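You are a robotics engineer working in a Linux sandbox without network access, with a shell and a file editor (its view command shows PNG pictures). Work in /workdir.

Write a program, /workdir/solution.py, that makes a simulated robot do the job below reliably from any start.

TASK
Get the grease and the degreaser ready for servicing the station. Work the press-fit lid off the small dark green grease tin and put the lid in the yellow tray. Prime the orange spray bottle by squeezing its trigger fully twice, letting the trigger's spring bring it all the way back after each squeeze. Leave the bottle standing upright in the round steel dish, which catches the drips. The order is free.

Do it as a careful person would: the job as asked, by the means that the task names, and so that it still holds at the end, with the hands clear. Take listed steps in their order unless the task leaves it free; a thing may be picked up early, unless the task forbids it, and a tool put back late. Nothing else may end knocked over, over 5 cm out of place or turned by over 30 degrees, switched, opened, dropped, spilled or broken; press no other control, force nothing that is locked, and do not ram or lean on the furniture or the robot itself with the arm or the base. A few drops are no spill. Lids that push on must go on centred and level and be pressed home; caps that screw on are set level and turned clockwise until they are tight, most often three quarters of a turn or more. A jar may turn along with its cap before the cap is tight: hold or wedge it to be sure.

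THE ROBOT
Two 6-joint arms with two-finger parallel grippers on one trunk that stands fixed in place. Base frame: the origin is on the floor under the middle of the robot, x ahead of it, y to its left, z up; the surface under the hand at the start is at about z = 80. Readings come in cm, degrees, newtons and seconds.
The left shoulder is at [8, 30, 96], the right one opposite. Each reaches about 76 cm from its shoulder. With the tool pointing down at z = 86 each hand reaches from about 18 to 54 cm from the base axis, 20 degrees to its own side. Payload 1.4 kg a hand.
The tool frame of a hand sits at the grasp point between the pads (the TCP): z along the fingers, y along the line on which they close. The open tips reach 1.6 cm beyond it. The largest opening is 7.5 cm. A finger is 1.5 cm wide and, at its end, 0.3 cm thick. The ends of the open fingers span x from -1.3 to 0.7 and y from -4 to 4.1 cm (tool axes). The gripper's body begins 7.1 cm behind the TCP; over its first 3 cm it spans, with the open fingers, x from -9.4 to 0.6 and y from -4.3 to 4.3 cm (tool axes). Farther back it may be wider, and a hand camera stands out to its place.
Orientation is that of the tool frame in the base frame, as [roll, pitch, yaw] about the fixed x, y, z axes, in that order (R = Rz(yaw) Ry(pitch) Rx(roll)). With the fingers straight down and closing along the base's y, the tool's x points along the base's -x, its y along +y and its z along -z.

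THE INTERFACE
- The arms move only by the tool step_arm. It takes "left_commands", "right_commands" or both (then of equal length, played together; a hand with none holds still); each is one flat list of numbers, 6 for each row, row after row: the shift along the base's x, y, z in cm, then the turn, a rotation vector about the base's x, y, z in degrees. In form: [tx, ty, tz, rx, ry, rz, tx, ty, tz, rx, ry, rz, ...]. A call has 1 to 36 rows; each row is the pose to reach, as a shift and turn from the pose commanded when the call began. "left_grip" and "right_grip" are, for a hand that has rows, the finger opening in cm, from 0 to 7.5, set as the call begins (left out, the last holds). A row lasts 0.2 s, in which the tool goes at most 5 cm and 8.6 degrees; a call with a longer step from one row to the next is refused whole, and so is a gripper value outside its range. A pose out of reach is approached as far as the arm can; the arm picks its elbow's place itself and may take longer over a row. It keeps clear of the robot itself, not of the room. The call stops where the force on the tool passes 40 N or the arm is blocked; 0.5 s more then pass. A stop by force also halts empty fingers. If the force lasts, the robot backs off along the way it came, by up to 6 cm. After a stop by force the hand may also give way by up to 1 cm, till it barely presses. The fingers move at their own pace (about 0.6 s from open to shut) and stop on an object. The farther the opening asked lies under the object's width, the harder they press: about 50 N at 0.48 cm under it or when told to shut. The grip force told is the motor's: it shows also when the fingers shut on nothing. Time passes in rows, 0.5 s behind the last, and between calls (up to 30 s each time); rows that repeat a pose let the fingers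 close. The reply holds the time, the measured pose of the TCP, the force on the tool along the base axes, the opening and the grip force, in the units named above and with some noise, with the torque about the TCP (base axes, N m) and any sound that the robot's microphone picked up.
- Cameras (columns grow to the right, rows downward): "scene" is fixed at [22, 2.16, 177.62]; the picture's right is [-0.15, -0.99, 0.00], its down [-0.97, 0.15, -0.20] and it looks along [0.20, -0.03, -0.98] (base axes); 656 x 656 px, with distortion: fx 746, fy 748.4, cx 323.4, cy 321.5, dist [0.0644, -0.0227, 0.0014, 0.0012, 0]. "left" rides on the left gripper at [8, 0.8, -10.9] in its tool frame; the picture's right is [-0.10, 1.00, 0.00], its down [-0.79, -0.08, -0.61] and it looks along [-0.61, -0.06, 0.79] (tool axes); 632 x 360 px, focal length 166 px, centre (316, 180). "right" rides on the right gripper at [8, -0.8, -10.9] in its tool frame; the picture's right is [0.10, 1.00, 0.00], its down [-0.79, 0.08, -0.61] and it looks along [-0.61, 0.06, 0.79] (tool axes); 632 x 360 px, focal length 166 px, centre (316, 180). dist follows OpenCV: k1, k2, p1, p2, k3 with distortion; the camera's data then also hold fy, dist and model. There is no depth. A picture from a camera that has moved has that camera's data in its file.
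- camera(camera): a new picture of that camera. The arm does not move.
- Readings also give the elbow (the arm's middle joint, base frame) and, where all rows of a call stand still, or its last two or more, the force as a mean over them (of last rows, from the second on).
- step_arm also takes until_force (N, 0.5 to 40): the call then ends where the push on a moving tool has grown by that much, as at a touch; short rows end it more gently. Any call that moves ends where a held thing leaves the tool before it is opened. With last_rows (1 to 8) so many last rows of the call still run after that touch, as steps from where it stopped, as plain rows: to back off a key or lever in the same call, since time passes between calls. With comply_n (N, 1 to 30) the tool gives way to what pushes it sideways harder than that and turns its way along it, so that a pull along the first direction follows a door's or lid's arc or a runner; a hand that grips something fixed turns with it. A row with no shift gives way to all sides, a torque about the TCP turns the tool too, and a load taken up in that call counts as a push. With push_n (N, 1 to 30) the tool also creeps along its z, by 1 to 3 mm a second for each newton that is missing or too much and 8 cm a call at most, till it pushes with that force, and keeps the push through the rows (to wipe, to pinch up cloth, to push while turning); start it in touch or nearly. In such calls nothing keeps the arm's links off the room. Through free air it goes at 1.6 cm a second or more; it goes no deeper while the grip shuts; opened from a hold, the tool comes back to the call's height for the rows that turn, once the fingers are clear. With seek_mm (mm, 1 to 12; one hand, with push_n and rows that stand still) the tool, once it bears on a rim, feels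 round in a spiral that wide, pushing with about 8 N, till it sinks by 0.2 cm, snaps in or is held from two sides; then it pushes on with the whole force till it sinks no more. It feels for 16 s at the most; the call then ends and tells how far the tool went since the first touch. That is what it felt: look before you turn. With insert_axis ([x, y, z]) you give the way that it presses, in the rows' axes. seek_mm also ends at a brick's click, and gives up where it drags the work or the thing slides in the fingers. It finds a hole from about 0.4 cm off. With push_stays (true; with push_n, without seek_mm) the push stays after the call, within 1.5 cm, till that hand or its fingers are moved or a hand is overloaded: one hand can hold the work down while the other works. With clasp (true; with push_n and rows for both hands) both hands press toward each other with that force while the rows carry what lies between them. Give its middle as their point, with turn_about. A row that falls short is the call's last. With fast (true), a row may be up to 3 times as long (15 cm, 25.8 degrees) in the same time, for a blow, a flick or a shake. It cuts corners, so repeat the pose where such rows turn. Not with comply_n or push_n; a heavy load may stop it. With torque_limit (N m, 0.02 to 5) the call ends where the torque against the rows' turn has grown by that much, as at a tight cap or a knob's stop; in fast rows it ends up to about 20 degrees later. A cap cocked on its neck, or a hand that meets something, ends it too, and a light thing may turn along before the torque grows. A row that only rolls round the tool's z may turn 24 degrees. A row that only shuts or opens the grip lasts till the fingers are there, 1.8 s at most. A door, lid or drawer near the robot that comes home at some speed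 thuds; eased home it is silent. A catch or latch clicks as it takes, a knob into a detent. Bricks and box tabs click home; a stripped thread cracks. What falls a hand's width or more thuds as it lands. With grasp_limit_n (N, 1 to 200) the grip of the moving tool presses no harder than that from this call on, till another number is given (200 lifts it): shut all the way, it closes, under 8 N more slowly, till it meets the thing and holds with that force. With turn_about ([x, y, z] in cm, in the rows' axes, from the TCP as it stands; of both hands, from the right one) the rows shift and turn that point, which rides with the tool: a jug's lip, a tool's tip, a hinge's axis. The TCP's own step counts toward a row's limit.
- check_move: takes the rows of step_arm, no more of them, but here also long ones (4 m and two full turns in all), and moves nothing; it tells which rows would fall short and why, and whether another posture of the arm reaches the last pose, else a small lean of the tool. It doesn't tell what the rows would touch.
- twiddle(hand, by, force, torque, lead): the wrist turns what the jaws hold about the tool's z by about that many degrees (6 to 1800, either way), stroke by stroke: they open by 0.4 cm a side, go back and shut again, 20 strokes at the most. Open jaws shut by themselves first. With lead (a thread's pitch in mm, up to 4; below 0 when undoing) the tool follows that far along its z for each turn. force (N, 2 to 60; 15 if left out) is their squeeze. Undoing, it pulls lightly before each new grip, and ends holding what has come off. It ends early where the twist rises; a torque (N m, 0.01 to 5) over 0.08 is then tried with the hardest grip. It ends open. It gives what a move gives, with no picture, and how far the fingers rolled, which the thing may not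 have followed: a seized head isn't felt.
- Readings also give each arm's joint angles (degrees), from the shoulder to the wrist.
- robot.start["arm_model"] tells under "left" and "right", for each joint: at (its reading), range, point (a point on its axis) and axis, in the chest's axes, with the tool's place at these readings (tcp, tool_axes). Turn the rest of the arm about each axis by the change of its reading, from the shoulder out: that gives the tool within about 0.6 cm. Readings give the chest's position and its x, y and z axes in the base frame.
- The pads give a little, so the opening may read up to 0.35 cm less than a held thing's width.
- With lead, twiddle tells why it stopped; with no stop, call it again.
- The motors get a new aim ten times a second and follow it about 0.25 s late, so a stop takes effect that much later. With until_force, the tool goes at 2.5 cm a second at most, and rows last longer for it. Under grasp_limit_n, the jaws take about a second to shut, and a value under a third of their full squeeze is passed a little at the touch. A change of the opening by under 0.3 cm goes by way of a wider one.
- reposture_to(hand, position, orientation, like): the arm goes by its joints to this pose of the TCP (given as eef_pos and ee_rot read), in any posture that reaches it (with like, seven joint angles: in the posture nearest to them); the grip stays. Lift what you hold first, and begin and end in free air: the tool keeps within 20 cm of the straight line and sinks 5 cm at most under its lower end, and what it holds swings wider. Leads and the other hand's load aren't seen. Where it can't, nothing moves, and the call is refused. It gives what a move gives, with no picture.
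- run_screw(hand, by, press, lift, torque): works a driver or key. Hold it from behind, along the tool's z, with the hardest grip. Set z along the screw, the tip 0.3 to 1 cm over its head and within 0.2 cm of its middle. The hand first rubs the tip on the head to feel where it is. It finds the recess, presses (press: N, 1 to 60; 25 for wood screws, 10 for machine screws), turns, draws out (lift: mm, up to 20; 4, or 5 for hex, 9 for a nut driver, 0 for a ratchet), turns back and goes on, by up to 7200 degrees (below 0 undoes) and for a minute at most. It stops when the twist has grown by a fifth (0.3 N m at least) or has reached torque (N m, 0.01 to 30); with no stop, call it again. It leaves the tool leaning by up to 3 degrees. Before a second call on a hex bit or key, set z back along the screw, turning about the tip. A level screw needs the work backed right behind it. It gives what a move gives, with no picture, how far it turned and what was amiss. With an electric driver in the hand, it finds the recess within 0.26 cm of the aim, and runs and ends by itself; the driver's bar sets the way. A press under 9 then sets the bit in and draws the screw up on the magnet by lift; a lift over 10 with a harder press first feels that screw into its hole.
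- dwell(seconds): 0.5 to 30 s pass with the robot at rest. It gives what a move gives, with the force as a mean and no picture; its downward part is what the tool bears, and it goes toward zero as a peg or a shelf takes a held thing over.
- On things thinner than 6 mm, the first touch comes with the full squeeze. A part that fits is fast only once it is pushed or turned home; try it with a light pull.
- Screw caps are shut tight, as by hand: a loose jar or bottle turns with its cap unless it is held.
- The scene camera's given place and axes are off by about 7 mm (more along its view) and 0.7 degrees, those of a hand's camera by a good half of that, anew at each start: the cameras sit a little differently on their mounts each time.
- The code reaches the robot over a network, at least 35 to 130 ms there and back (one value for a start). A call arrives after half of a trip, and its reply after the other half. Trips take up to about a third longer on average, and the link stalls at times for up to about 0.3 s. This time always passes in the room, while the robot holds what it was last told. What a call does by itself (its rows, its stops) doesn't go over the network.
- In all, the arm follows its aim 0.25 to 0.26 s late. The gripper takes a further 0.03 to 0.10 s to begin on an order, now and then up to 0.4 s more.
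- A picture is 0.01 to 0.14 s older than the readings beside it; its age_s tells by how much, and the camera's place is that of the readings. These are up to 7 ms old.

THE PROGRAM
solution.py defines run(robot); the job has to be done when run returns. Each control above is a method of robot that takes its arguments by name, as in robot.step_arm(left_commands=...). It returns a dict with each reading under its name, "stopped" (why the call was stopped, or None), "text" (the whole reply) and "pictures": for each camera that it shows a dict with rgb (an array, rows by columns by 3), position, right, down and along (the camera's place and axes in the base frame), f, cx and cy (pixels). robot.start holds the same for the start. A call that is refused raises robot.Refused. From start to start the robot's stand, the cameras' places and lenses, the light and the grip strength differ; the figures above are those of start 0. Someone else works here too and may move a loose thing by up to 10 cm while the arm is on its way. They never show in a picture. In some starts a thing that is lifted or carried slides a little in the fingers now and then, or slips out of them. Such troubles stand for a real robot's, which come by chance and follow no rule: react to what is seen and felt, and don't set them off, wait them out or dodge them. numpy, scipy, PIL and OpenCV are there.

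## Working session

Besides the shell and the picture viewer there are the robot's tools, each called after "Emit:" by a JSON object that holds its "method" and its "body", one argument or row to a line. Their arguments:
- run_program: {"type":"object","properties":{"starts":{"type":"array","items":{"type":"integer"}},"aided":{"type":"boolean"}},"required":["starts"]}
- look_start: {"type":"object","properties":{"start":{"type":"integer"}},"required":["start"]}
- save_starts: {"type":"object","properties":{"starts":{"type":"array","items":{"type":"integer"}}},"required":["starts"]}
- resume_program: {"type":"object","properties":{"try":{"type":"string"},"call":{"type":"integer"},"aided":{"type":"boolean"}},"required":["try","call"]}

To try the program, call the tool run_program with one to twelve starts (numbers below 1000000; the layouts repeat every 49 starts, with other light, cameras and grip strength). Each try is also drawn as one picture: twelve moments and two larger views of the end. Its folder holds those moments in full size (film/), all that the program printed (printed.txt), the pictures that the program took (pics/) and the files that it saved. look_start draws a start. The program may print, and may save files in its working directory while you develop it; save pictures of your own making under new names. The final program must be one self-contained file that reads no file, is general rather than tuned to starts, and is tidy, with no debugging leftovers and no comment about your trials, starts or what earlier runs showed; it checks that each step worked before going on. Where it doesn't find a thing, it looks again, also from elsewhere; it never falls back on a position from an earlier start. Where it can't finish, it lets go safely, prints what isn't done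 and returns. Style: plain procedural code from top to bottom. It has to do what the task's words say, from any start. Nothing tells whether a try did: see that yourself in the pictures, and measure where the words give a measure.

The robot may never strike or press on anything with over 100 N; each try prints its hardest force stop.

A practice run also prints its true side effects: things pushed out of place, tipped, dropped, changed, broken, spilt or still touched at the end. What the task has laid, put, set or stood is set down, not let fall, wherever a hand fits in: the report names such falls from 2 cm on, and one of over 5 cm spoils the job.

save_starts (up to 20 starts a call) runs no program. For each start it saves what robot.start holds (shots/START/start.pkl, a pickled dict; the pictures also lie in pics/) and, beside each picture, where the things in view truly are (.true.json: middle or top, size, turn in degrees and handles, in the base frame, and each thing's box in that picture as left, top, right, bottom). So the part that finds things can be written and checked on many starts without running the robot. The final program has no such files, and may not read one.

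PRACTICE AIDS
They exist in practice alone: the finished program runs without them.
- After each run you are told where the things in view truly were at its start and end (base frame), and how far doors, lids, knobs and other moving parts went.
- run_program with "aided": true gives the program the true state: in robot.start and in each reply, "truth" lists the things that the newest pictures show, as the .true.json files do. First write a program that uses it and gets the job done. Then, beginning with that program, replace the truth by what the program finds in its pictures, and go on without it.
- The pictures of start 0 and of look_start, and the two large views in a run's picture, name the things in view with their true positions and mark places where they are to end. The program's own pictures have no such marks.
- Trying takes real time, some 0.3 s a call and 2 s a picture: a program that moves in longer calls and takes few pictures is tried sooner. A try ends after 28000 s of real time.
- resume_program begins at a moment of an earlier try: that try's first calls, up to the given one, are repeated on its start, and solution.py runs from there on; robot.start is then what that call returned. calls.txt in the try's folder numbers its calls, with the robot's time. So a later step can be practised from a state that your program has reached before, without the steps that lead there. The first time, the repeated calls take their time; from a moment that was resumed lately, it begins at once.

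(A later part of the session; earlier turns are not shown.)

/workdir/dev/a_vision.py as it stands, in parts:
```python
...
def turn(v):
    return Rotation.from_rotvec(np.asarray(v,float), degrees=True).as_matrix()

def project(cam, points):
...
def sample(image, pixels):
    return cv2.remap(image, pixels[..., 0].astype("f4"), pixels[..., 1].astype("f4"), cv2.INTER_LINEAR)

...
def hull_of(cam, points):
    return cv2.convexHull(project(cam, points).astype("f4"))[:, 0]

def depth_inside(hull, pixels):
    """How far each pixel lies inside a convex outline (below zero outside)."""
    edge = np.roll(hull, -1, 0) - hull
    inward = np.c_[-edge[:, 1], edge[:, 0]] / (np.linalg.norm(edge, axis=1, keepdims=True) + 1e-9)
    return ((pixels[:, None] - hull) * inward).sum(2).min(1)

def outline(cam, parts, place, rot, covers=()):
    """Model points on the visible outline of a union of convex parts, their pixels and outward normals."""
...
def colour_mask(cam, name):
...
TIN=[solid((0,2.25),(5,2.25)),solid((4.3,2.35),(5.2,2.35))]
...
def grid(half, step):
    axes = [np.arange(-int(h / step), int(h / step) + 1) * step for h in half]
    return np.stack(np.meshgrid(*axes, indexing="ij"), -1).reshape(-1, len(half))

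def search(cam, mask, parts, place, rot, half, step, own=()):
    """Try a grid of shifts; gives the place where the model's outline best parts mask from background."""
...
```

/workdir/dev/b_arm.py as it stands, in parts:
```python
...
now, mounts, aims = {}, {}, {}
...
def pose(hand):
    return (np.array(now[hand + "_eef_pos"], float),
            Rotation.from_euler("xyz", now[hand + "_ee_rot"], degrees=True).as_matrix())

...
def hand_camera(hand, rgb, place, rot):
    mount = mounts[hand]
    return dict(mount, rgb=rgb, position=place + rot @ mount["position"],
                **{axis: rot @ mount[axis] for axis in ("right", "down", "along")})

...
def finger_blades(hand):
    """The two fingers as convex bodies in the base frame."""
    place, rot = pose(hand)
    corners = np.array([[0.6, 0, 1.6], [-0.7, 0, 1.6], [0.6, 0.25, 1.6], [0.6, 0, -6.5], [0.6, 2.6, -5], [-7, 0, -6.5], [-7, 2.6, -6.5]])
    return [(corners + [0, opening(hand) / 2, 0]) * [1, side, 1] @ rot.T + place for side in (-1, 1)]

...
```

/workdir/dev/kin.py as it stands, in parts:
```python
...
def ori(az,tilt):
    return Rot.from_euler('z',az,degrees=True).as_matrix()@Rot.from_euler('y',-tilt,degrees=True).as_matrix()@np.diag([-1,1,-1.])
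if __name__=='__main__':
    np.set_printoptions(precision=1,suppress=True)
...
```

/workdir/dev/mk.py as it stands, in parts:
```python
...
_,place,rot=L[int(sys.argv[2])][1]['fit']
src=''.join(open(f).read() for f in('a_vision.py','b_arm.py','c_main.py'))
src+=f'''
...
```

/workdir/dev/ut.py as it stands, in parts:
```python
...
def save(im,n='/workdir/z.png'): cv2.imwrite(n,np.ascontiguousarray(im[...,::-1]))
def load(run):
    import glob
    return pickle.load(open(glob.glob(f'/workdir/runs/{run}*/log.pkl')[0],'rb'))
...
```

View /workdir/z.png

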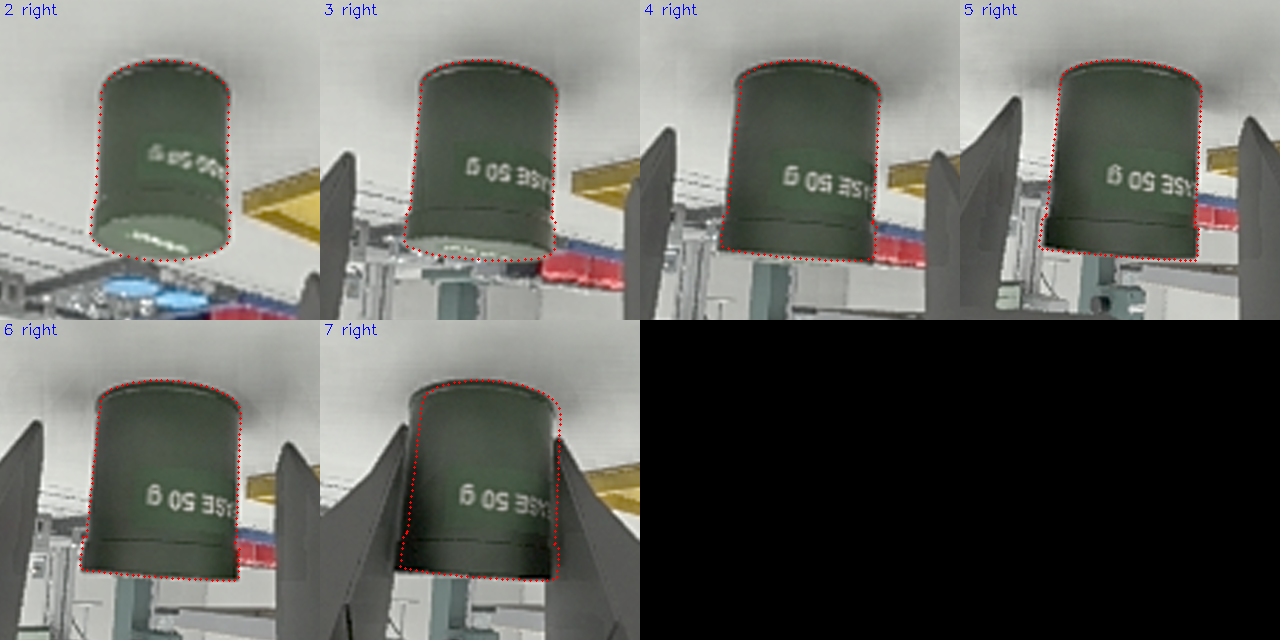

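View /workdir/z2.png

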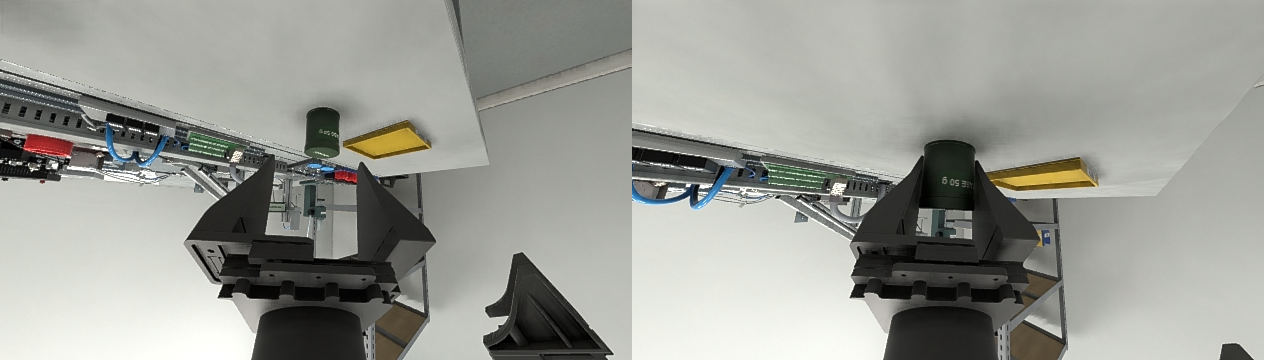

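```bash
cd /workdir/dev; cp a_vision.py a_vision_v1.py; cp b_arm.py b_arm_v1.py; cp c_main.py c_main_v1.py
cat > t_tin.py <<'E'
import sys,time; from ut import *
exec(open('a_vision.py').read()); exec(open('b_arm.py').read())
def edge_field(image, blur):
    """The direction of the picture's edges as the cosine and sine of twice its angle, faded where they are weak."""
    gx, gy = cv2.Sobel(image, -1, 1, 0) / 8, cv2.Sobel(image, -1, 0, 1) / 8
    xx, yy, xy = (cv2.GaussianBlur(g, (0, 0), 0.8) for g in (gx * gx, gy * gy, gx * gy))
    return cv2.GaussianBlur(np.dstack([xx - yy, 2 * xy]) / (xx + yy + 0.03 ** 2)[..., None], (0, 0), blur)
def lightness(cam):
    return np.log(cv2.GaussianBlur(cam["rgb"].astype("f4"), (0, 0), 0.6) + 20)
def can_edges(cam, parts, place, rot, covers):
    eye = (cam["position"] - place) @ rot[:, 2]
    faces = [face for face, seen in ((parts[0][:32], eye < parts[0][0, 2] - 1), (parts[-1][-32:], eye > parts[-1][-1, 2] + 1)) if seen]
    return [np.vstack(rows) for rows in zip(outline(cam, parts, place, rot, covers), *[outline(cam, [f], place, rot, covers) for f in faces])]
def sharp_offsets(cam, pixels, normals, reach):
    steps = np.arange(-reach - 1, reach + 1.01, 0.5)
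    side = normals[:, ::-1] * [1, -1]
    light = lightness(cam)
    colours = sum(sample(light, (pixels + k * side)[:, None] + steps[:, None] * normals[:, None]) for k in (-1.5, 0, 1.5)) / 3
    change = np.linalg.norm(colours[:, 2:] - colours[:, :-2], axis=2)
    before, at, after = change[:, :-2], change[:, 1:-1], change[:, 2:]
    worth = np.where((at >= before) & (at > after) & (at > 0.04), np.sqrt(at) * np.exp(-(steps[2:-2] / reach) ** 2), 0)
    best = np.arange(len(pixels)), worth.argmax(1)
    fine = 0.25 * (after - before)[best] / np.maximum((2 * at - before - after)[best], 1e-6)
    return np.where(worth[best] > 0, steps[2:-2][best[1]] + fine, np.nan)
def search2(cam, mask, parts, place, rot, half, step, covers):
    points, _, normals = can_edges(cam, parts, place, rot, covers)
    pick = np.linspace(0, len(points) - 1, 120).astype(int)
    points, normals = points[pick] @ rot.T + place, normals[pick]
    scale = cam["f"] / max((points.mean(0) - cam["position"]) @ cam["along"], 5)
    shifts = grid(half, step)[:, None]
    field = sample(edge_field(lightness(cam).mean(2), 0.35 * step * scale), project(cam, points + shifts))
    score = (field * np.c_[normals[:, 0] ** 2 - normals[:, 1] ** 2, 2 * normals.prod(1)]).sum(2).mean(1)
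    return score.max(), place + shifts[score.argmax(), 0]
def fit2(cam, parts, place, rot, spread, covers, reaches=(6, 4, 3, 2, 2)):
    change, spread = np.zeros(6), np.asarray(spread, float)
    for reach in reaches:
        at, turned = place + change[:3], turn(change[3:]) @ rot
        points, pixels, normals = can_edges(cam, parts, at, turned, covers)
        offsets = sharp_offsets(cam, pixels, normals, reach)
        hit = np.isfinite(offsets)
        points, normals, edge = points[hit], normals[hit], (pixels + normals * offsets[:, None])[hit]
        def misfit(c):
            gaps = ((project(cam, points @ (turn(c[3:]) @ rot).T + place + c[:3]) - edge) * normals).sum(1)
            soft = reach / 4
            return np.r_[soft * np.sign(gaps) * np.sqrt(np.log1p((gaps / soft) ** 2)), 1.5 * c / spread]
        result = least_squares(misfit, change, x_scale=np.minimum(spread, [1, 1, 1, 5, 5, 5]), max_nfev=15)
        change = result.x
    good = (np.abs(result.fun[:-6]) < 0.55).sum() / len(hit)
    return place + change[:3], turn(change[3:]) @ rot, good
def sight2(cam,hand,parts,place,rot,half,lean,own=()):
    mask=colour_mask(cam,'green')
    covers=finger_blades(hand)
    _,place=search(cam,mask,parts,place,rot,half,.5)
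    s,place=search2(cam,mask,parts,place,rot,(1.6,1.6,1.6),.4,covers)
    mid=np.array([0,0,2.6]); P=[p-mid for p in parts]
    p,r,g=fit2(cam,P,place+rot@mid,rot,[3,3,3,lean,lean,lean],covers)
    return p-r@mid,r,g,s
if __name__=='__main__':
  tiles=[]; rng=np.random.default_rng(0)
  for run,idx in (('008',range(31,38)),('010',range(2,8))):
    L=load(run)
    for i in idx:
        n,c,r,rgb=L[i]; c=dict(c,rgb=rgb); now.update(r); parts,place,rot=c['fit']
        t=time.time(); p,R,g,s=sight2(c,n,TIN,place,rot,(1,1,1),5); t=time.time()-t
        errs=[]
        for k in range(6):
            p2,R2,g2,s2=sight2(c,n,TIN,p+rng.uniform(-2.5,2.5,3),turn(rng.normal(0,4,3))@R,(4,4,3),5)
            errs.append('%.2f/%.0f/%.2f'%(np.linalg.norm(p2+2.5*R2[:,2]-p-2.5*R[:,2]),np.degrees(np.arccos(min(1,R2[:,2]@R[:,2]))),g2))
        hp,hr=pose(n)
        print(run,i,p-place,R[:,2],'%.2f %.2f %.1fs'%(g,s,t),R.T@(hp+1.6*hr[:,2]-p),*errs)
        pts,pix,_=can_edges(c,TIN,p,R,finger_blades(n)); m=pix
        ctr=(m.min(0)+m.max(0))/2; half=max((m.max(0)-m.min(0)).max()*.8,30)
        sc=160/half; A=np.array([[sc,0,160-sc*ctr[0]],[0,sc,160-sc*ctr[1]]])
        im=cv2.warpAffine((255*(rgb/255)**.6).astype('u1'),A,(320,320),flags=cv2.INTER_CUBIC)
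        for q in pix@A[:,:2].T+A[:,2]: cv2.circle(im,tuple(int(round(v)) for v in q),1,(255,0,0),-1)
        cv2.putText(im,f'{i} {n}',(3,14),0,.5,(0,0,255),1); tiles.append(im)
  while len(tiles)%5: tiles.append(tiles[0]*0)
  save(np.vstack([np.hstack(tiles[k:k+5]) for k in range(0,len(tiles),5)]))
E
python3 t_tin.py
```

```text
008 31 [ 0.05 -0.   -0.1 ] [ 0.08 -0.05  1.  ] 0.98 0.86 0.2s [-5.48 -2.96 11.72] 0.00/0/0.98 0.01/0/0.98 0.03/0/0.98 0.00/0/0.98 0.00/0/0.98 0.00/0/0.98
008 32 [-0.06  0.01  0.  ] [ 0.09 -0.05  1.  ] 0.98 0.82 0.1s [-2.69  0.33  6.49] 0.02/0/0.98 0.02/0/0.95 0.03/0/0.94 0.03/0/0.98 0.00/0/0.94 0.03/0/0.94
008 33 [-0.41  0.21  0.52] [ 0.02 -0.02  1.  ] 0.71 0.64 0.1s [0.26 0.32 3.13] 1.02/8/0.86 0.03/0/0.85 0.02/0/0.74 0.03/0/0.88 2.38/4/0.46 0.03/0/0.71
008 34 [-0.37  0.2   0.51] [ 0.04 -0.03  1.  ] 0.63 0.62 0.2s [0.11 0.01 3.19] 0.06/0/0.69 0.40/3/0.89 0.01/0/0.66 0.00/0/0.62 0.02/0/0.65 3.49/7/0.54
008 35 [-0.05  0.14  0.25] [0.16 0.18 0.97] 0.80 0.70 0.1s [0.32 0.05 5.21] 0.01/0/0.81 0.01/0/0.83 0.02/0/0.84 0.02/0/0.83 1.23/8/0.69 0.03/0/0.86
008 36 [-0.04 -0.14 -0.13] [0.07 0.29 0.95] 0.89 0.64 0.1s [ 0.14 -7.83  1.86] 0.03/0/0.90 0.03/0/0.90 0.04/0/0.89 0.01/0/0.90 0.06/0/0.90 0.01/0/0.89
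008 37 [-0.11 -0.5  -1.07] [0.06 0.3  0.95] 0.90 0.64 0.1s [-0.26 -2.09  1.86] 5.71/5/0.72 5.70/6/0.71 0.00/0/0.88 0.02/0/0.91 0.49/1/0.78 0.15/0/0.83
010 2 [-0.01  0.04 -0.07] [0.01 0.04 1.  ] 0.92 0.77 0.1s [-6.92 -0.93  8.44] 0.01/0/0.92 0.02/1/0.94 0.01/0/0.94 0.00/1/0.93 0.05/0/0.91 0.00/0/0.91
010 3 [ 0.33  0.24 -0.76] [-0.02  0.03  1.  ] 0.75 0.65 0.1s [-2.99  0.16  4.56] 0.37/10/0.92 0.37/10/0.92 0.06/1/0.72 0.00/0/0.76 1.54/2/0.65 0.36/9/0.96
010 4 [-0.2  -0.32  0.09] [0.03 0.06 1.  ] 0.96 0.71 0.1s [-0.89  0.01  2.35] 0.08/3/0.96 0.01/0/0.95 0.00/0/0.95 0.11/2/0.97 0.02/0/0.97 0.01/0/0.97
010 5 [ 0.06  0.04 -0.12] [0.03 0.07 1.  ] 1.00 0.72 0.2s [0.77 0.27 0.96] 0.06/1/0.98 0.02/1/0.99 0.03/0/0.99 0.01/0/0.98 0.07/1/0.99 0.06/1/0.99
010 6 [ 0.1   0.02 -0.03] [-0.    0.02  1.  ] 0.96 0.73 0.1s [-0.13 -0.1   1.27] 0.01/0/0.96 0.08/4/0.98 0.06/5/0.99 0.28/9/0.71 0.01/0/0.97 0.03/0/0.95
010 7 [-0.02 -0.45  0.06] [0.01 0.03 1.  ] 1.00 0.61 0.1s [0.05 0.04 1.22] 3.16/2/0.58 3.02/4/0.54 2.83/3/0.57 3.02/1/0.58 3.15/1/0.61 0.06/2/0.98
```

View /workdir/z.png

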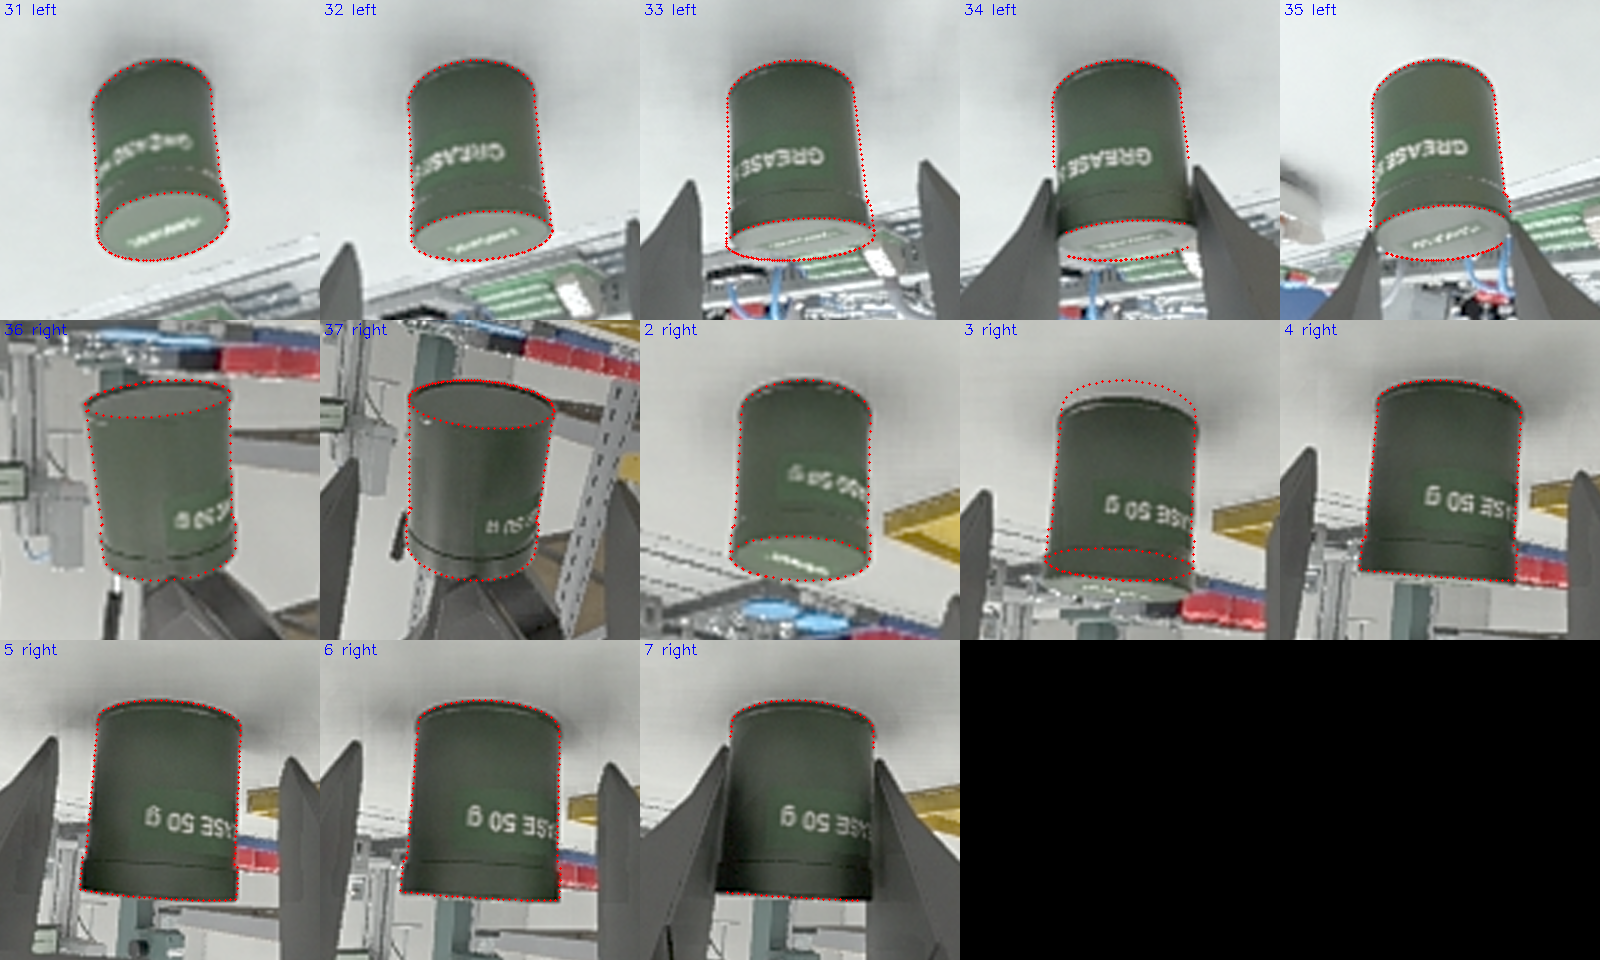

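```bash
cd /workdir/dev; python3 - <<'E'
s=open('t_tin.py').read()
a=s.index('def edge_field'); b=s.index("if __name__")
new='''
def lightness(cam):
    return np.log(cv2.GaussianBlur(cam["rgb"].astype("f4"), (0, 0), 0.6) + 20)
def can_edges(cam, parts, place, rot, covers):
    points, pixels, normals = outline(cam, parts, place, rot, covers)
    eye = (cam["position"] - place) @ rot[:, 2]
    hull = hull_of(cam, np.vstack(parts) @ rot.T + place)
    for face, seen in ((parts[0][:32], eye < parts[0][0, 2]), (parts[-1][-32:], eye > parts[-1][-1, 2])):
        if seen:
            rim = outline(cam, [face], place, rot, covers)
            near = depth_inside(hull, rim[1]) > 1.5
            points, pixels, normals = np.r_[points, rim[0][near]], np.r_[pixels, rim[1][near]], np.r_[normals, -rim[2][near]]
    return points, pixels, normals
def sharp_offsets(light, pixels, normals, reach):
    steps = np.arange(-reach - 1, reach + 1.01, 0.5)
    side = normals[:, ::-1] * [1, -1]
    colours = sum(sample(light, (pixels + k * side)[:, None] + steps[:, None] * normals[:, None]) for k in (-1.5, 0, 1.5)) / 3
    rise = colours[:, 2:] - colours[:, :-2]
    change = np.linalg.norm(rise, axis=2) * np.where(rise.sum(2) > 0, 1, 0.3)
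    before, at, after = change[:, :-2], change[:, 1:-1], change[:, 2:]
    worth = np.where((at >= before) & (at > after) & (at > 0.05), np.sqrt(at) * np.exp(-(steps[2:-2] / reach) ** 2), 0)
    best = np.arange(len(pixels)), worth.argmax(1)
    fine = 0.25 * (after - before)[best] / np.maximum((2 * at - before - after)[best], 1e-6)
    return np.where(worth[best] > 0, steps[2:-2][best[1]] + fine, np.nan)
def search2(cam, image, parts, place, rot, half, step, covers):
    points, _, normals = can_edges(cam, parts, place, rot, covers)
    pick = np.linspace(0, len(points) - 1, 90).astype(int)
    points = points[pick] @ rot.T + place
    across = 0.7*step * normals[pick] @ np.array([cam["right"], cam["down"]])
    scale = cam["f"] / max((points.mean(0) - cam["position"]) @ cam["along"], 5)
    soft = cv2.GaussianBlur(image, (0, 0), 0.3 * step * scale)
    shifts = grid(half, step)[:, None]
    score = np.clip(sample(soft, project(cam, points - across + shifts)) - sample(soft, project(cam, points + across + shifts)),-1,1).mean(1)
    return score.max(), place + shifts[score.argmax(), 0]
def fit2(cam, light, parts, place, rot, spread, covers, reaches=(5, 3, 2, 2),c0=0):
    change, spread = np.zeros(6)+c0, np.asarray(spread, float)
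    for reach in reaches:
        at, turned = place + change[:3], turn(change[3:]) @ rot
        points, pixels, normals = can_edges(cam, parts, at, turned, covers)
        offsets = sharp_offsets(light, pixels, normals, reach)
        hit = np.isfinite(offsets)
        points, normals, edge = points[hit], normals[hit], (pixels + normals * offsets[:, None])[hit]
        def misfit(c):
            gaps = ((project(cam, points @ (turn(c[3:]) @ rot).T + place + c[:3]) - edge) * normals).sum(1)
            soft = reach / 4
            return np.r_[soft * np.sign(gaps) * np.sqrt(np.log1p((gaps / soft) ** 2)), 1.5 * c / spread]
        result = least_squares(misfit, change, x_scale=np.minimum(spread, [1, 1, 1, 5, 5, 5]), max_nfev=15)
        change = result.x
    good = np.exp(-(result.fun[:-6]/.6)**2).sum() / len(hit)
    return place + change[:3], turn(change[3:]) @ rot, good
def sight2(cam,hand,parts,place,rot,half,lean,own=()):
    light=lightness(cam)
    image=(.5*colour_mask(cam,'green')-light[...,1]/.7).astype('f4')
    covers=finger_blades(hand)
    s,place=search2(cam,image,parts,place,rot,half,.5,covers)
    s,place=search2(cam,image,parts,place,rot,(1,1,1),.25,covers)
    mid=np.array([0,0,2.6]); P=[p-mid for p in parts]
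    p,r,g=max((fit2(cam,light,P,place+rot@mid,rot,[3,3,3,lean,lean,lean],covers,c0=np.r_[0,0,0,k*cam['right']]) for k in (0,-7,7)),key=lambda f:f[2])
    return p-r@mid,r,g,s
'''
open('t_tin.py','w').write(s[:a]+new+s[b:])
E
python3 t_tin.py
```

```text
008 31 [ 0.05 -0.01 -0.12] [ 0.08 -0.05  1.  ] 0.86 0.86 0.2s [-5.52 -2.98 11.72] 0.00/0/0.86 0.01/0/0.87 0.03/0/0.88 0.00/0/0.86 0.01/0/0.87 0.01/0/0.86
008 32 [-0.05  0.01 -0.01] [ 0.09 -0.05  0.99] 0.80 0.87 0.2s [-2.72  0.31  6.5 ] 0.01/0/0.81 0.02/0/0.79 0.02/0/0.80 0.05/0/0.84 0.02/0/0.83 0.02/0/0.83
008 33 [-0.06  0.02 -0.08] [ 0.13 -0.08  0.99] 0.76 0.78 0.2s [-0.63  0.36  3.66] 0.09/1/0.75 0.07/1/0.76 0.09/1/0.76 0.01/0/0.77 0.92/7/0.63 0.13/1/0.76
008 34 [-0.06  0.05 -0.07] [ 0.14 -0.09  0.99] 0.79 0.78 0.2s [-0.72  0.02  3.7 ] 0.01/0/0.79 0.03/1/0.78 0.02/0/0.79 0.01/0/0.79 0.04/1/0.78 0.01/1/0.78
008 35 [ 0.04 -0.06 -0.03] [0.2  0.16 0.97] 0.78 0.79 0.2s [-0.11  0.02  5.51] 0.02/0/0.78 0.01/0/0.79 0.02/0/0.78 1.45/7/0.53 0.20/1/0.74 0.00/0/0.78
008 36 [-0.06 -0.15 -0.13] [0.07 0.29 0.95] 0.83 0.73 0.2s [ 0.15 -7.82  1.87] 0.05/0/0.83 0.02/0/0.82 0.03/0/0.83 0.04/0/0.83 0.03/0/0.83 2.13/7/0.53
008 37 [ 0.01 -0.33 -1.07] [0.07 0.3  0.95] 0.75 0.62 0.2s [-0.22 -2.3   1.79] 0.01/0/0.75 0.03/0/0.74 0.01/0/0.74 0.02/0/0.74 0.01/0/0.75 0.16/5/0.58
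010 2 [ 0.01  0.05 -0.1 ] [0.02 0.04 1.  ] 0.84 0.83 0.2s [-6.99 -0.92  8.42] 0.07/0/0.85 0.03/1/0.83 0.01/0/0.83 0.03/1/0.83 0.02/0/0.85 0.01/0/0.84
010 3 [ 0.04  0.02 -0.37] [0.09 0.13 0.99] 0.77 0.75 0.2s [-3.25  0.14  3.72] 0.16/2/0.81 0.16/0/0.83 0.12/1/0.80 0.10/1/0.81 0.13/2/0.81 0.22/1/0.84
010 4 [-0.22 -0.34  0.1 ] [0.03 0.06 1.  ] 0.89 0.85 0.2s [-0.87  0.    2.34] 0.02/0/0.88 0.00/0/0.89 0.12/1/0.86 0.02/0/0.88 0.01/0/0.89 0.12/1/0.87
010 5 [ 0.06  0.04 -0.14] [0.04 0.07 1.  ] 0.86 0.98 0.2s [0.79 0.19 0.98] 0.02/0/0.88 0.03/0/0.83 0.02/0/0.86 0.05/0/0.83 0.01/0/0.88 0.03/0/0.87
010 6 [ 0.05 -0.04 -0.01] [0.   0.03 1.  ] 0.88 0.98 0.2s [-0.05 -0.09  1.25] 0.02/0/0.89 0.04/0/0.86 0.06/4/0.87 0.11/1/0.83 0.06/1/0.87 0.09/2/0.84
010 7 [-0.02 -0.45  0.06] [0.01 0.03 1.  ] 0.92 0.92 0.2s [0.06 0.04 1.22] 0.10/1/0.89 0.04/2/0.91 0.03/0/0.91 0.03/0/0.92 0.01/0/0.92 0.05/1/0.92
```

View /workdir/z.png

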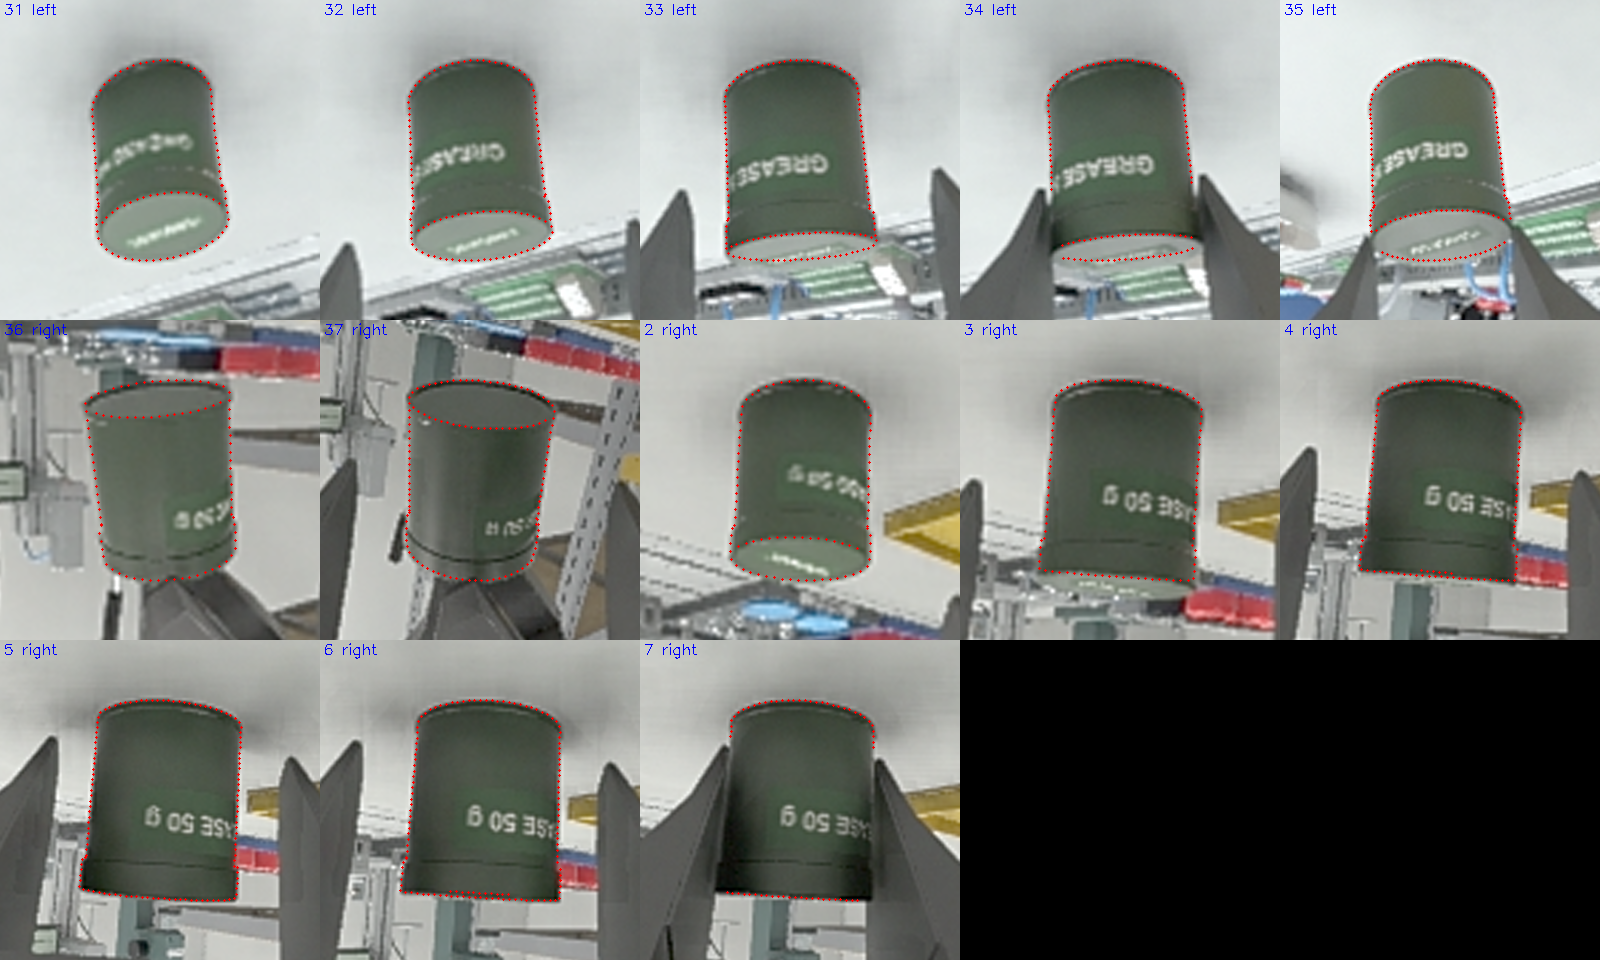

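```bash
cd /workdir/dev; cat > t_clear.py <<'E'
from kin import *
from scipy.optimize import nnls
np.set_printoptions(precision=2,suppress=True,linewidth=220)
def turn(v): return Rot.from_rotvec(np.asarray(v,float),degrees=True).as_matrix()
def tg(place,rot,az,tilt,h,depth,back=0):
    tool=rot@ori(az,tilt); return place+h*rot[:,2]-(1.6-depth+back)*tool[:,2],tool
seg1=np.array([(.6,0,1.6),(-.7,0,1.6),(.6,.3,1.6),(-.7,.3,1.6),(.6,0,-1.05),(.6,.75,-1.05),(-2.7,0,-1.05),(-2.7,.5,-1.05)])
seg2=np.array([(.6,0,-1.05),(.6,.75,-1.05),(-2.7,0,-1.05),(-2.7,.5,-1.05),(.6,0,-5),(.6,2.4,-5),(-6.2,0,-5),(-6.2,1.5,-5)])
seg3=np.array([(.6,0,-5),(.6,2.4,-5),(-6.2,0,-5),(-6.2,1.5,-5),(.6,0,-7.1),(.6,2.4,-7.1),(-9.4,0,-6.5),(-9.4,1.5,-6.5)])
bodyb=np.array([(x,y,z) for x in(-9.4,.6) for y in(-4.3,4.3) for z in(-7.1,-10.1)])
motor=np.array([(x,y,z) for x in(-8,0) for y in(-4,4) for z in(-10,-20)])
camb=np.array([(x,y,z) for x in(7.8,10.5) for y in(-2,2) for z in(-9.5,-12.7)])
def parts(P,T,w):
    o=[(s+[0,w/2,0])*[1,k,1] for s in(seg1,seg2,seg3) for k in(-1,1)]+[bodyb,motor,camb]
    return [p@T.T+P for p in o]
def dist(A,B):
    D=(A[:,None]-B).reshape(-1,3)
    x,_=nnls(np.vstack([D.T,1000*np.ones(len(D))]),np.r_[0,0,0,1000]); return np.linalg.norm(D.T@x)
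def clear(gl,gr,wl,wr):
    A=parts(*tg(np.zeros(3),np.eye(3),*gl),wl); B=parts(*tg(np.zeros(3),np.eye(3),*gr),wr)
    d=np.array([[dist(a,b) for b in B] for a in A]); i=np.unravel_index(d.argmin(),d.shape); return '%.2f(%d,%d)'%(d.min(),*i)
def contact(g):
    P,T=tg(np.zeros(3),np.eye(3),0,*g[1:]); z=np.arange(-1,8,.05); q=(np.c_[0*z,0*z,z]-P)@T
    ins=(q[:,2]<1.6)&(q[:,0]<.6)&(q[:,0]>-.7-(1.6-q[:,2])*.78)
    return z[ins][[0,-1]] if ins.any() else None
if __name__=='__main__':
  for tl in (20,27,35,45):
    for tr in (85,92,100):
        for az in (90,):
            gl=(0,tl,4.0,0); gr=(az,tr,1.4,.7)
            print(tl,tr,az,'shut',clear(gl,gr,4.6,4.4),'Ropen',clear(gl,gr,4.6,7),'Lopen',clear(gl,gr,6.2,4.4),'Ldeep',clear((0,tl,3.5,0.3),gr,4.6,4.4),contact(gl),contact(gr))
E
python3 t_clear.py
```

```text
20 85 90 shut 0.81(2,3) Ropen 1.43(2,5) Lopen 0.40(2,3) Ldeep 0.51(2,3) [4.   7.95] [0.8 2.7]
20 92 90 shut 1.17(0,3) Ropen 2.28(2,3) Lopen 0.92(0,3) Ldeep 0.96(2,3) [4.   7.95] [0.8 2.6]
20 100 90 shut 1.45(0,3) Ropen 2.63(0,3) Lopen 1.27(0,3) Ldeep 1.23(0,2) [4.   7.95] [0.8 2.5]
27 85 90 shut 0.49(2,3) Ropen 1.12(2,5) Lopen 0.01(2,3) Ldeep 0.14(2,3) [4.   7.95] [0.8 2.7]
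27 92 90 shut 0.95(0,3) Ropen 1.89(2,3) Lopen 0.63(0,3) Ldeep 0.67(2,3) [4.   7.95] [0.8 2.6]
27 100 90 shut 1.32(0,3) Ropen 2.40(0,3) Lopen 1.09(0,3) Ldeep 1.07(0,3) [4.   7.95] [0.8 2.5]
35 85 90 shut 0.17(2,3) Ropen 0.71(2,3) Lopen 0.00(2,3) Ldeep 0.00(2,3) [4.   7.95] [0.8 2.7]
35 92 90 shut 0.68(0,3) Ropen 1.43(2,3) Lopen 0.30(2,3) Ldeep 0.34(2,3) [4.   7.95] [0.8 2.6]
35 100 90 shut 1.13(0,3) Ropen 2.07(2,3) Lopen 0.84(0,3) Ldeep 0.82(0,3) [4.   7.95] [0.8 2.5]
45 85 90 shut 0.00(0,3) Ropen 0.15(2,3) Lopen 0.00(0,3) Ldeep 0.00(2,3) [4.   7.95] [0.8 2.7]
45 92 90 shut 0.33(0,3) Ropen 0.86(2,3) Lopen 0.00(2,3) Ldeep 0.00(2,3) [4.   7.95] [0.8 2.6]
45 100 90 shut 0.85(0,3) Ropen 1.56(2,3) Lopen 0.52(0,3) Ldeep 0.49(0,3) [4.   7.95] [0.8 2.5]
```

```bash
cd /workdir/dev; cat > t_h.py <<'E'
from t_clear import *
np.set_printoptions(precision=0,suppress=True,linewidth=220)
def ok(side,P,T):
    q,e=ik(side,P,T); return str(q) if e<.05 else '--%.1f'%e
for W in ([44,4],[48,4],[48,9],[50,14],[53,4],[53,9],[55,9],[50,-2]):
  W=np.r_[W,86.5]
  b=np.degrees(np.arctan2(W[1]+30,W[0]-6))
  for away,tow,db in ((30,0,0),(30,12,0),(30,20,0),(30,12,10)):
      R=turn([0,0,b+db])@turn([0,away,0])@turn([0,0,-90])@turn([0,-tow,0])
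      gl=(0,25,4,0); gr=(90,97,1.4,.7)
      low=min(p[:,2].min() for p in parts(*tg(W,R,*gr),7))-80
      print(W,away,tow,db,'low %.1f'%low,'R',ok('right',*tg(W,R,*gr)),'L',ok('left',*tg(W,R,*gl)),ok('left',*tg(W+6*R[:,2],R,*gl)))
print('pick')
for d in (45,50,55,58,60,62):
    T=np.array([6+d*.8,30-d*.6,80]); b=-36.87
    print(d,*[f'{t}:'+ok('left',*tg(T,np.eye(3),b,t,4,0))+ok('left',*tg(T,np.eye(3),b,t,4,0,8)) for t in (25,30,35)])
E
python3 t_h.py
```

```text
[44.  4. 86.] 30 0 0 low 2.1 R [ 42.  25. 125. -38.  90.   0.] L [ 20.  43.  66.  60.  53. -18.] [ 17.  50.  40.  80.  53. -22.]
[44.  4. 86.] 30 12 0 low 1.9 R [ 43.  25. 126. -38.  90. -11.] L [ 18.  30.  91.  35.  49. -11.] [ 13.  30.  79.  50.  48. -16.]
[44.  4. 86.] 30 20 0 low 2.1 R [ 44.  25. 126. -38.  89. -19.] L [ 16.  23. 105.  18.  48.  -6.] [ 11.  20.  97.  33.  45. -12.]
[44.  4. 86.] 30 12 10 low 1.9 R [ 39.  25. 125. -37.  77. -17.] L [ 18.  24. 101.  23.  55.   1.] [14. 21. 92. 38. 52. -4.]
[48.  4. 86.] 30 0 0 low 2.1 R [ 39.  30. 117. -34.  90.   0.] L [ 18.  61.  33.  78.  52. -23.] --2.0
[48.  4. 86.] 30 12 0 low 1.9 R [ 40.  30. 117. -34.  90. -11.] L [ 16.  41.  72.  46.  48. -17.] [ 12.  44.  56.  63.  47. -21.]
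[48.  4. 86.] 30 20 0 low 2.1 R [ 41.  30. 117. -34.  89. -19.] L [ 15.  33.  89.  27.  45. -11.] [ 10.  32.  79.  42.  43. -17.]
[48.  4. 86.] 30 12 10 low 1.9 R [ 37.  30. 117. -33.  77. -17.] L [16. 34. 86. 32. 52. -4.] [12. 33. 75. 46. 50. -9.]
[48.  9. 86.] 30 0 0 low 2.1 R [ 43.  35. 108. -30.  90.   0.] L [ 13.  52.  50.  72.  52. -25.] --1.1
[48.  9. 86.] 30 12 0 low 1.9 R [ 44.  35. 108. -30.  89. -12.] L [ 10.  37.  80.  45.  47. -19.] [  6.  39.  64.  62.  46. -24.]
[48.  9. 86.] 30 20 0 low 2.1 R [ 45.  35. 108. -30.  89. -19.] L [  8.  29.  95.  27.  44. -14.] [  4.  28.  85.  43.  42. -20.]
[48.  9. 86.] 30 12 10 low 1.9 R [ 41.  36. 107. -29.  77. -17.] L [10. 30. 92. 31. 51. -7.] [  6.  29.  81.  46.  49. -12.]
[50. 14. 86.] 30 0 0 low 2.1 R [ 45.  44.  92. -23.  90.   0.] L [  6.  57.  41.  79.  52. -31.] --1.9
[50. 14. 86.] 30 12 0 low 1.9 R [ 46.  44.  92. -23.  89. -12.] L [  3.  40.  74.  51.  46. -25.] [ -0.  44.  56.  69.  45. -30.]
[50. 14. 86.] 30 20 0 low 2.1 R [ 46.  44.  92. -23.  89. -19.] L [  2.  32.  89.  34.  42. -20.] [ -3.  33.  77.  51.  40. -27.]
[50. 14. 86.] 30 12 10 low 1.9 R [ 43.  44.  92. -22.  78. -17.] L [  3.  32.  87.  37.  49. -12.] [ -1.  33.  75.  53.  48. -17.]
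[53.  4. 86.] 30 0 0 low 2.1 R [ 36.  37. 106. -29.  90.   0.] L --3.0 --5.4
[53.  4. 86.] 30 12 0 low 1.9 R [ 37.  37. 106. -29.  89. -12.] L [ 14.  62.  35.  67.  46. -23.] --1.4
[53.  4. 86.] 30 20 0 low 2.1 R [ 37.  37. 106. -29.  89. -19.] L [ 13.  48.  64.  42.  43. -17.] [  9.  50.  48.  60.  41. -22.]
[53.  4. 86.] 30 12 10 low 1.9 R [ 34.  37. 105. -28.  77. -17.] L [ 15.  48.  60.  46.  50. -10.] [ 11.  52.  41.  64.  48. -14.]
[53.  9. 86.] 30 0 0 low 2.1 R [ 40.  42.  96. -25.  90.   0.] L --1.9 --4.4
[53.  9. 86.] 30 12 0 low 1.9 R [ 41.  42.  96. -25.  89. -12.] L [  9.  54.  49.  62.  46. -25.] --0.5
[53.  9. 86.] 30 20 0 low 2.1 R [ 41.  42.  96. -25.  89. -19.] L [  7.  43.  72.  41.  42. -19.] [  3.  45.  57.  58.  41. -25.]
[53.  9. 86.] 30 12 10 low 1.9 R [ 38.  42.  96. -24.  78. -17.] L [  9.  43.  69.  44.  49. -12.] [  5.  46.  53.  61.  48. -17.]
[55.  9. 86.] 30 0 0 low 2.1 R [ 39.  45.  91. -22.  90.   0.] L --3.3 --5.8
[55.  9. 86.] 30 12 0 low 1.9 R [ 39.  45.  91. -22.  89. -12.] L [  9.  68.  22.  76.  45. -27.] --1.9
[55.  9. 86.] 30 20 0 low 2.1 R [ 40.  45.  91. -22.  89. -19.] L [  7.  50.  60.  48.  42. -21.] [  3.  55.  39.  68.  40. -27.]
[55.  9. 86.] 30 12 10 low 1.9 R [ 37.  45.  90. -21.  78. -17.] L [  9.  50.  56.  51.  49. -14.] [  5.  57.  32.  71.  47. -18.]
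[50. -2. 86.] 30 0 0 low 2.1 R [ 32.  27. 122. -36.  90.   0.] L --2.7 --5.0
[50. -2. 86.] 30 12 0 low 1.9 R [ 34.  27. 122. -36.  90. -11.] L [ 22.  58.  41.  60.  47. -18.] --0.9
[50. -2. 86.] 30 20 0 low 2.1 R [ 34.  27. 123. -36.  89. -19.] L [ 20.  46.  68.  36.  45. -12.] [ 16.  47.  55.  52.  43. -17.]
[50. -2. 86.] 30 12 10 low 1.9 R [ 30.  27. 122. -35.  77. -17.] L [22. 47. 63. 42. 52. -5.] [18. 49. 48. 58. 50. -9.]
pick
45 25:[37. 29. 97. 28. 90. -0.][37. 18. 97. 40. 90. -0.] 30:[ 37.  26. 105.  19.  90.  -0.][ 37.  12. 106.  31.  90.  -0.] 35:[ 37.  23. 112.  11.  90.  -0.][ 37.   7. 115.  23.  90.  -0.]
50 25:[37. 40. 80. 35. 90. -0.][37. 29. 81. 45. 90. -0.] 30:[37. 36. 89. 25. 90. -0.][37. 23. 92. 35. 90. -0.] 35:[37. 32. 97. 16. 90. -0.][ 37.  18. 102.  25.  90.  -0.]
55 25:[37. 53. 57. 45. 90. -0.][37. 42. 61. 53. 90. -0.] 30:[37. 47. 69. 34. 90. -0.][37. 34. 75. 41. 90. -0.] 35:[37. 43. 79. 23. 90. -0.][37. 29. 87. 30. 90. -0.]
58 25:[37. 66. 33. 56. 90. -0.][37. 52. 42. 61. 90. -0.] 30:[37. 56. 53. 41. 90. -0.][37. 42. 62. 46. 90. -0.] 35:[37. 50. 66. 29. 90. -0.][37. 35. 76. 33. 90. -0.]
60 25:--0.7--0.2 30:[37. 64. 37. 48. 90. -0.][37. 49. 51. 51. 90. -0.] 35:[37. 56. 55. 34. 90. -0.][37. 41. 68. 37. 90. -0.]
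62 25:--2.0--1.4 30:--0.5[37. 58. 34. 58. 90. -0.] 35:[37. 64. 40. 41. 90. -0.][37. 46. 58. 41. 90. -0.]
```

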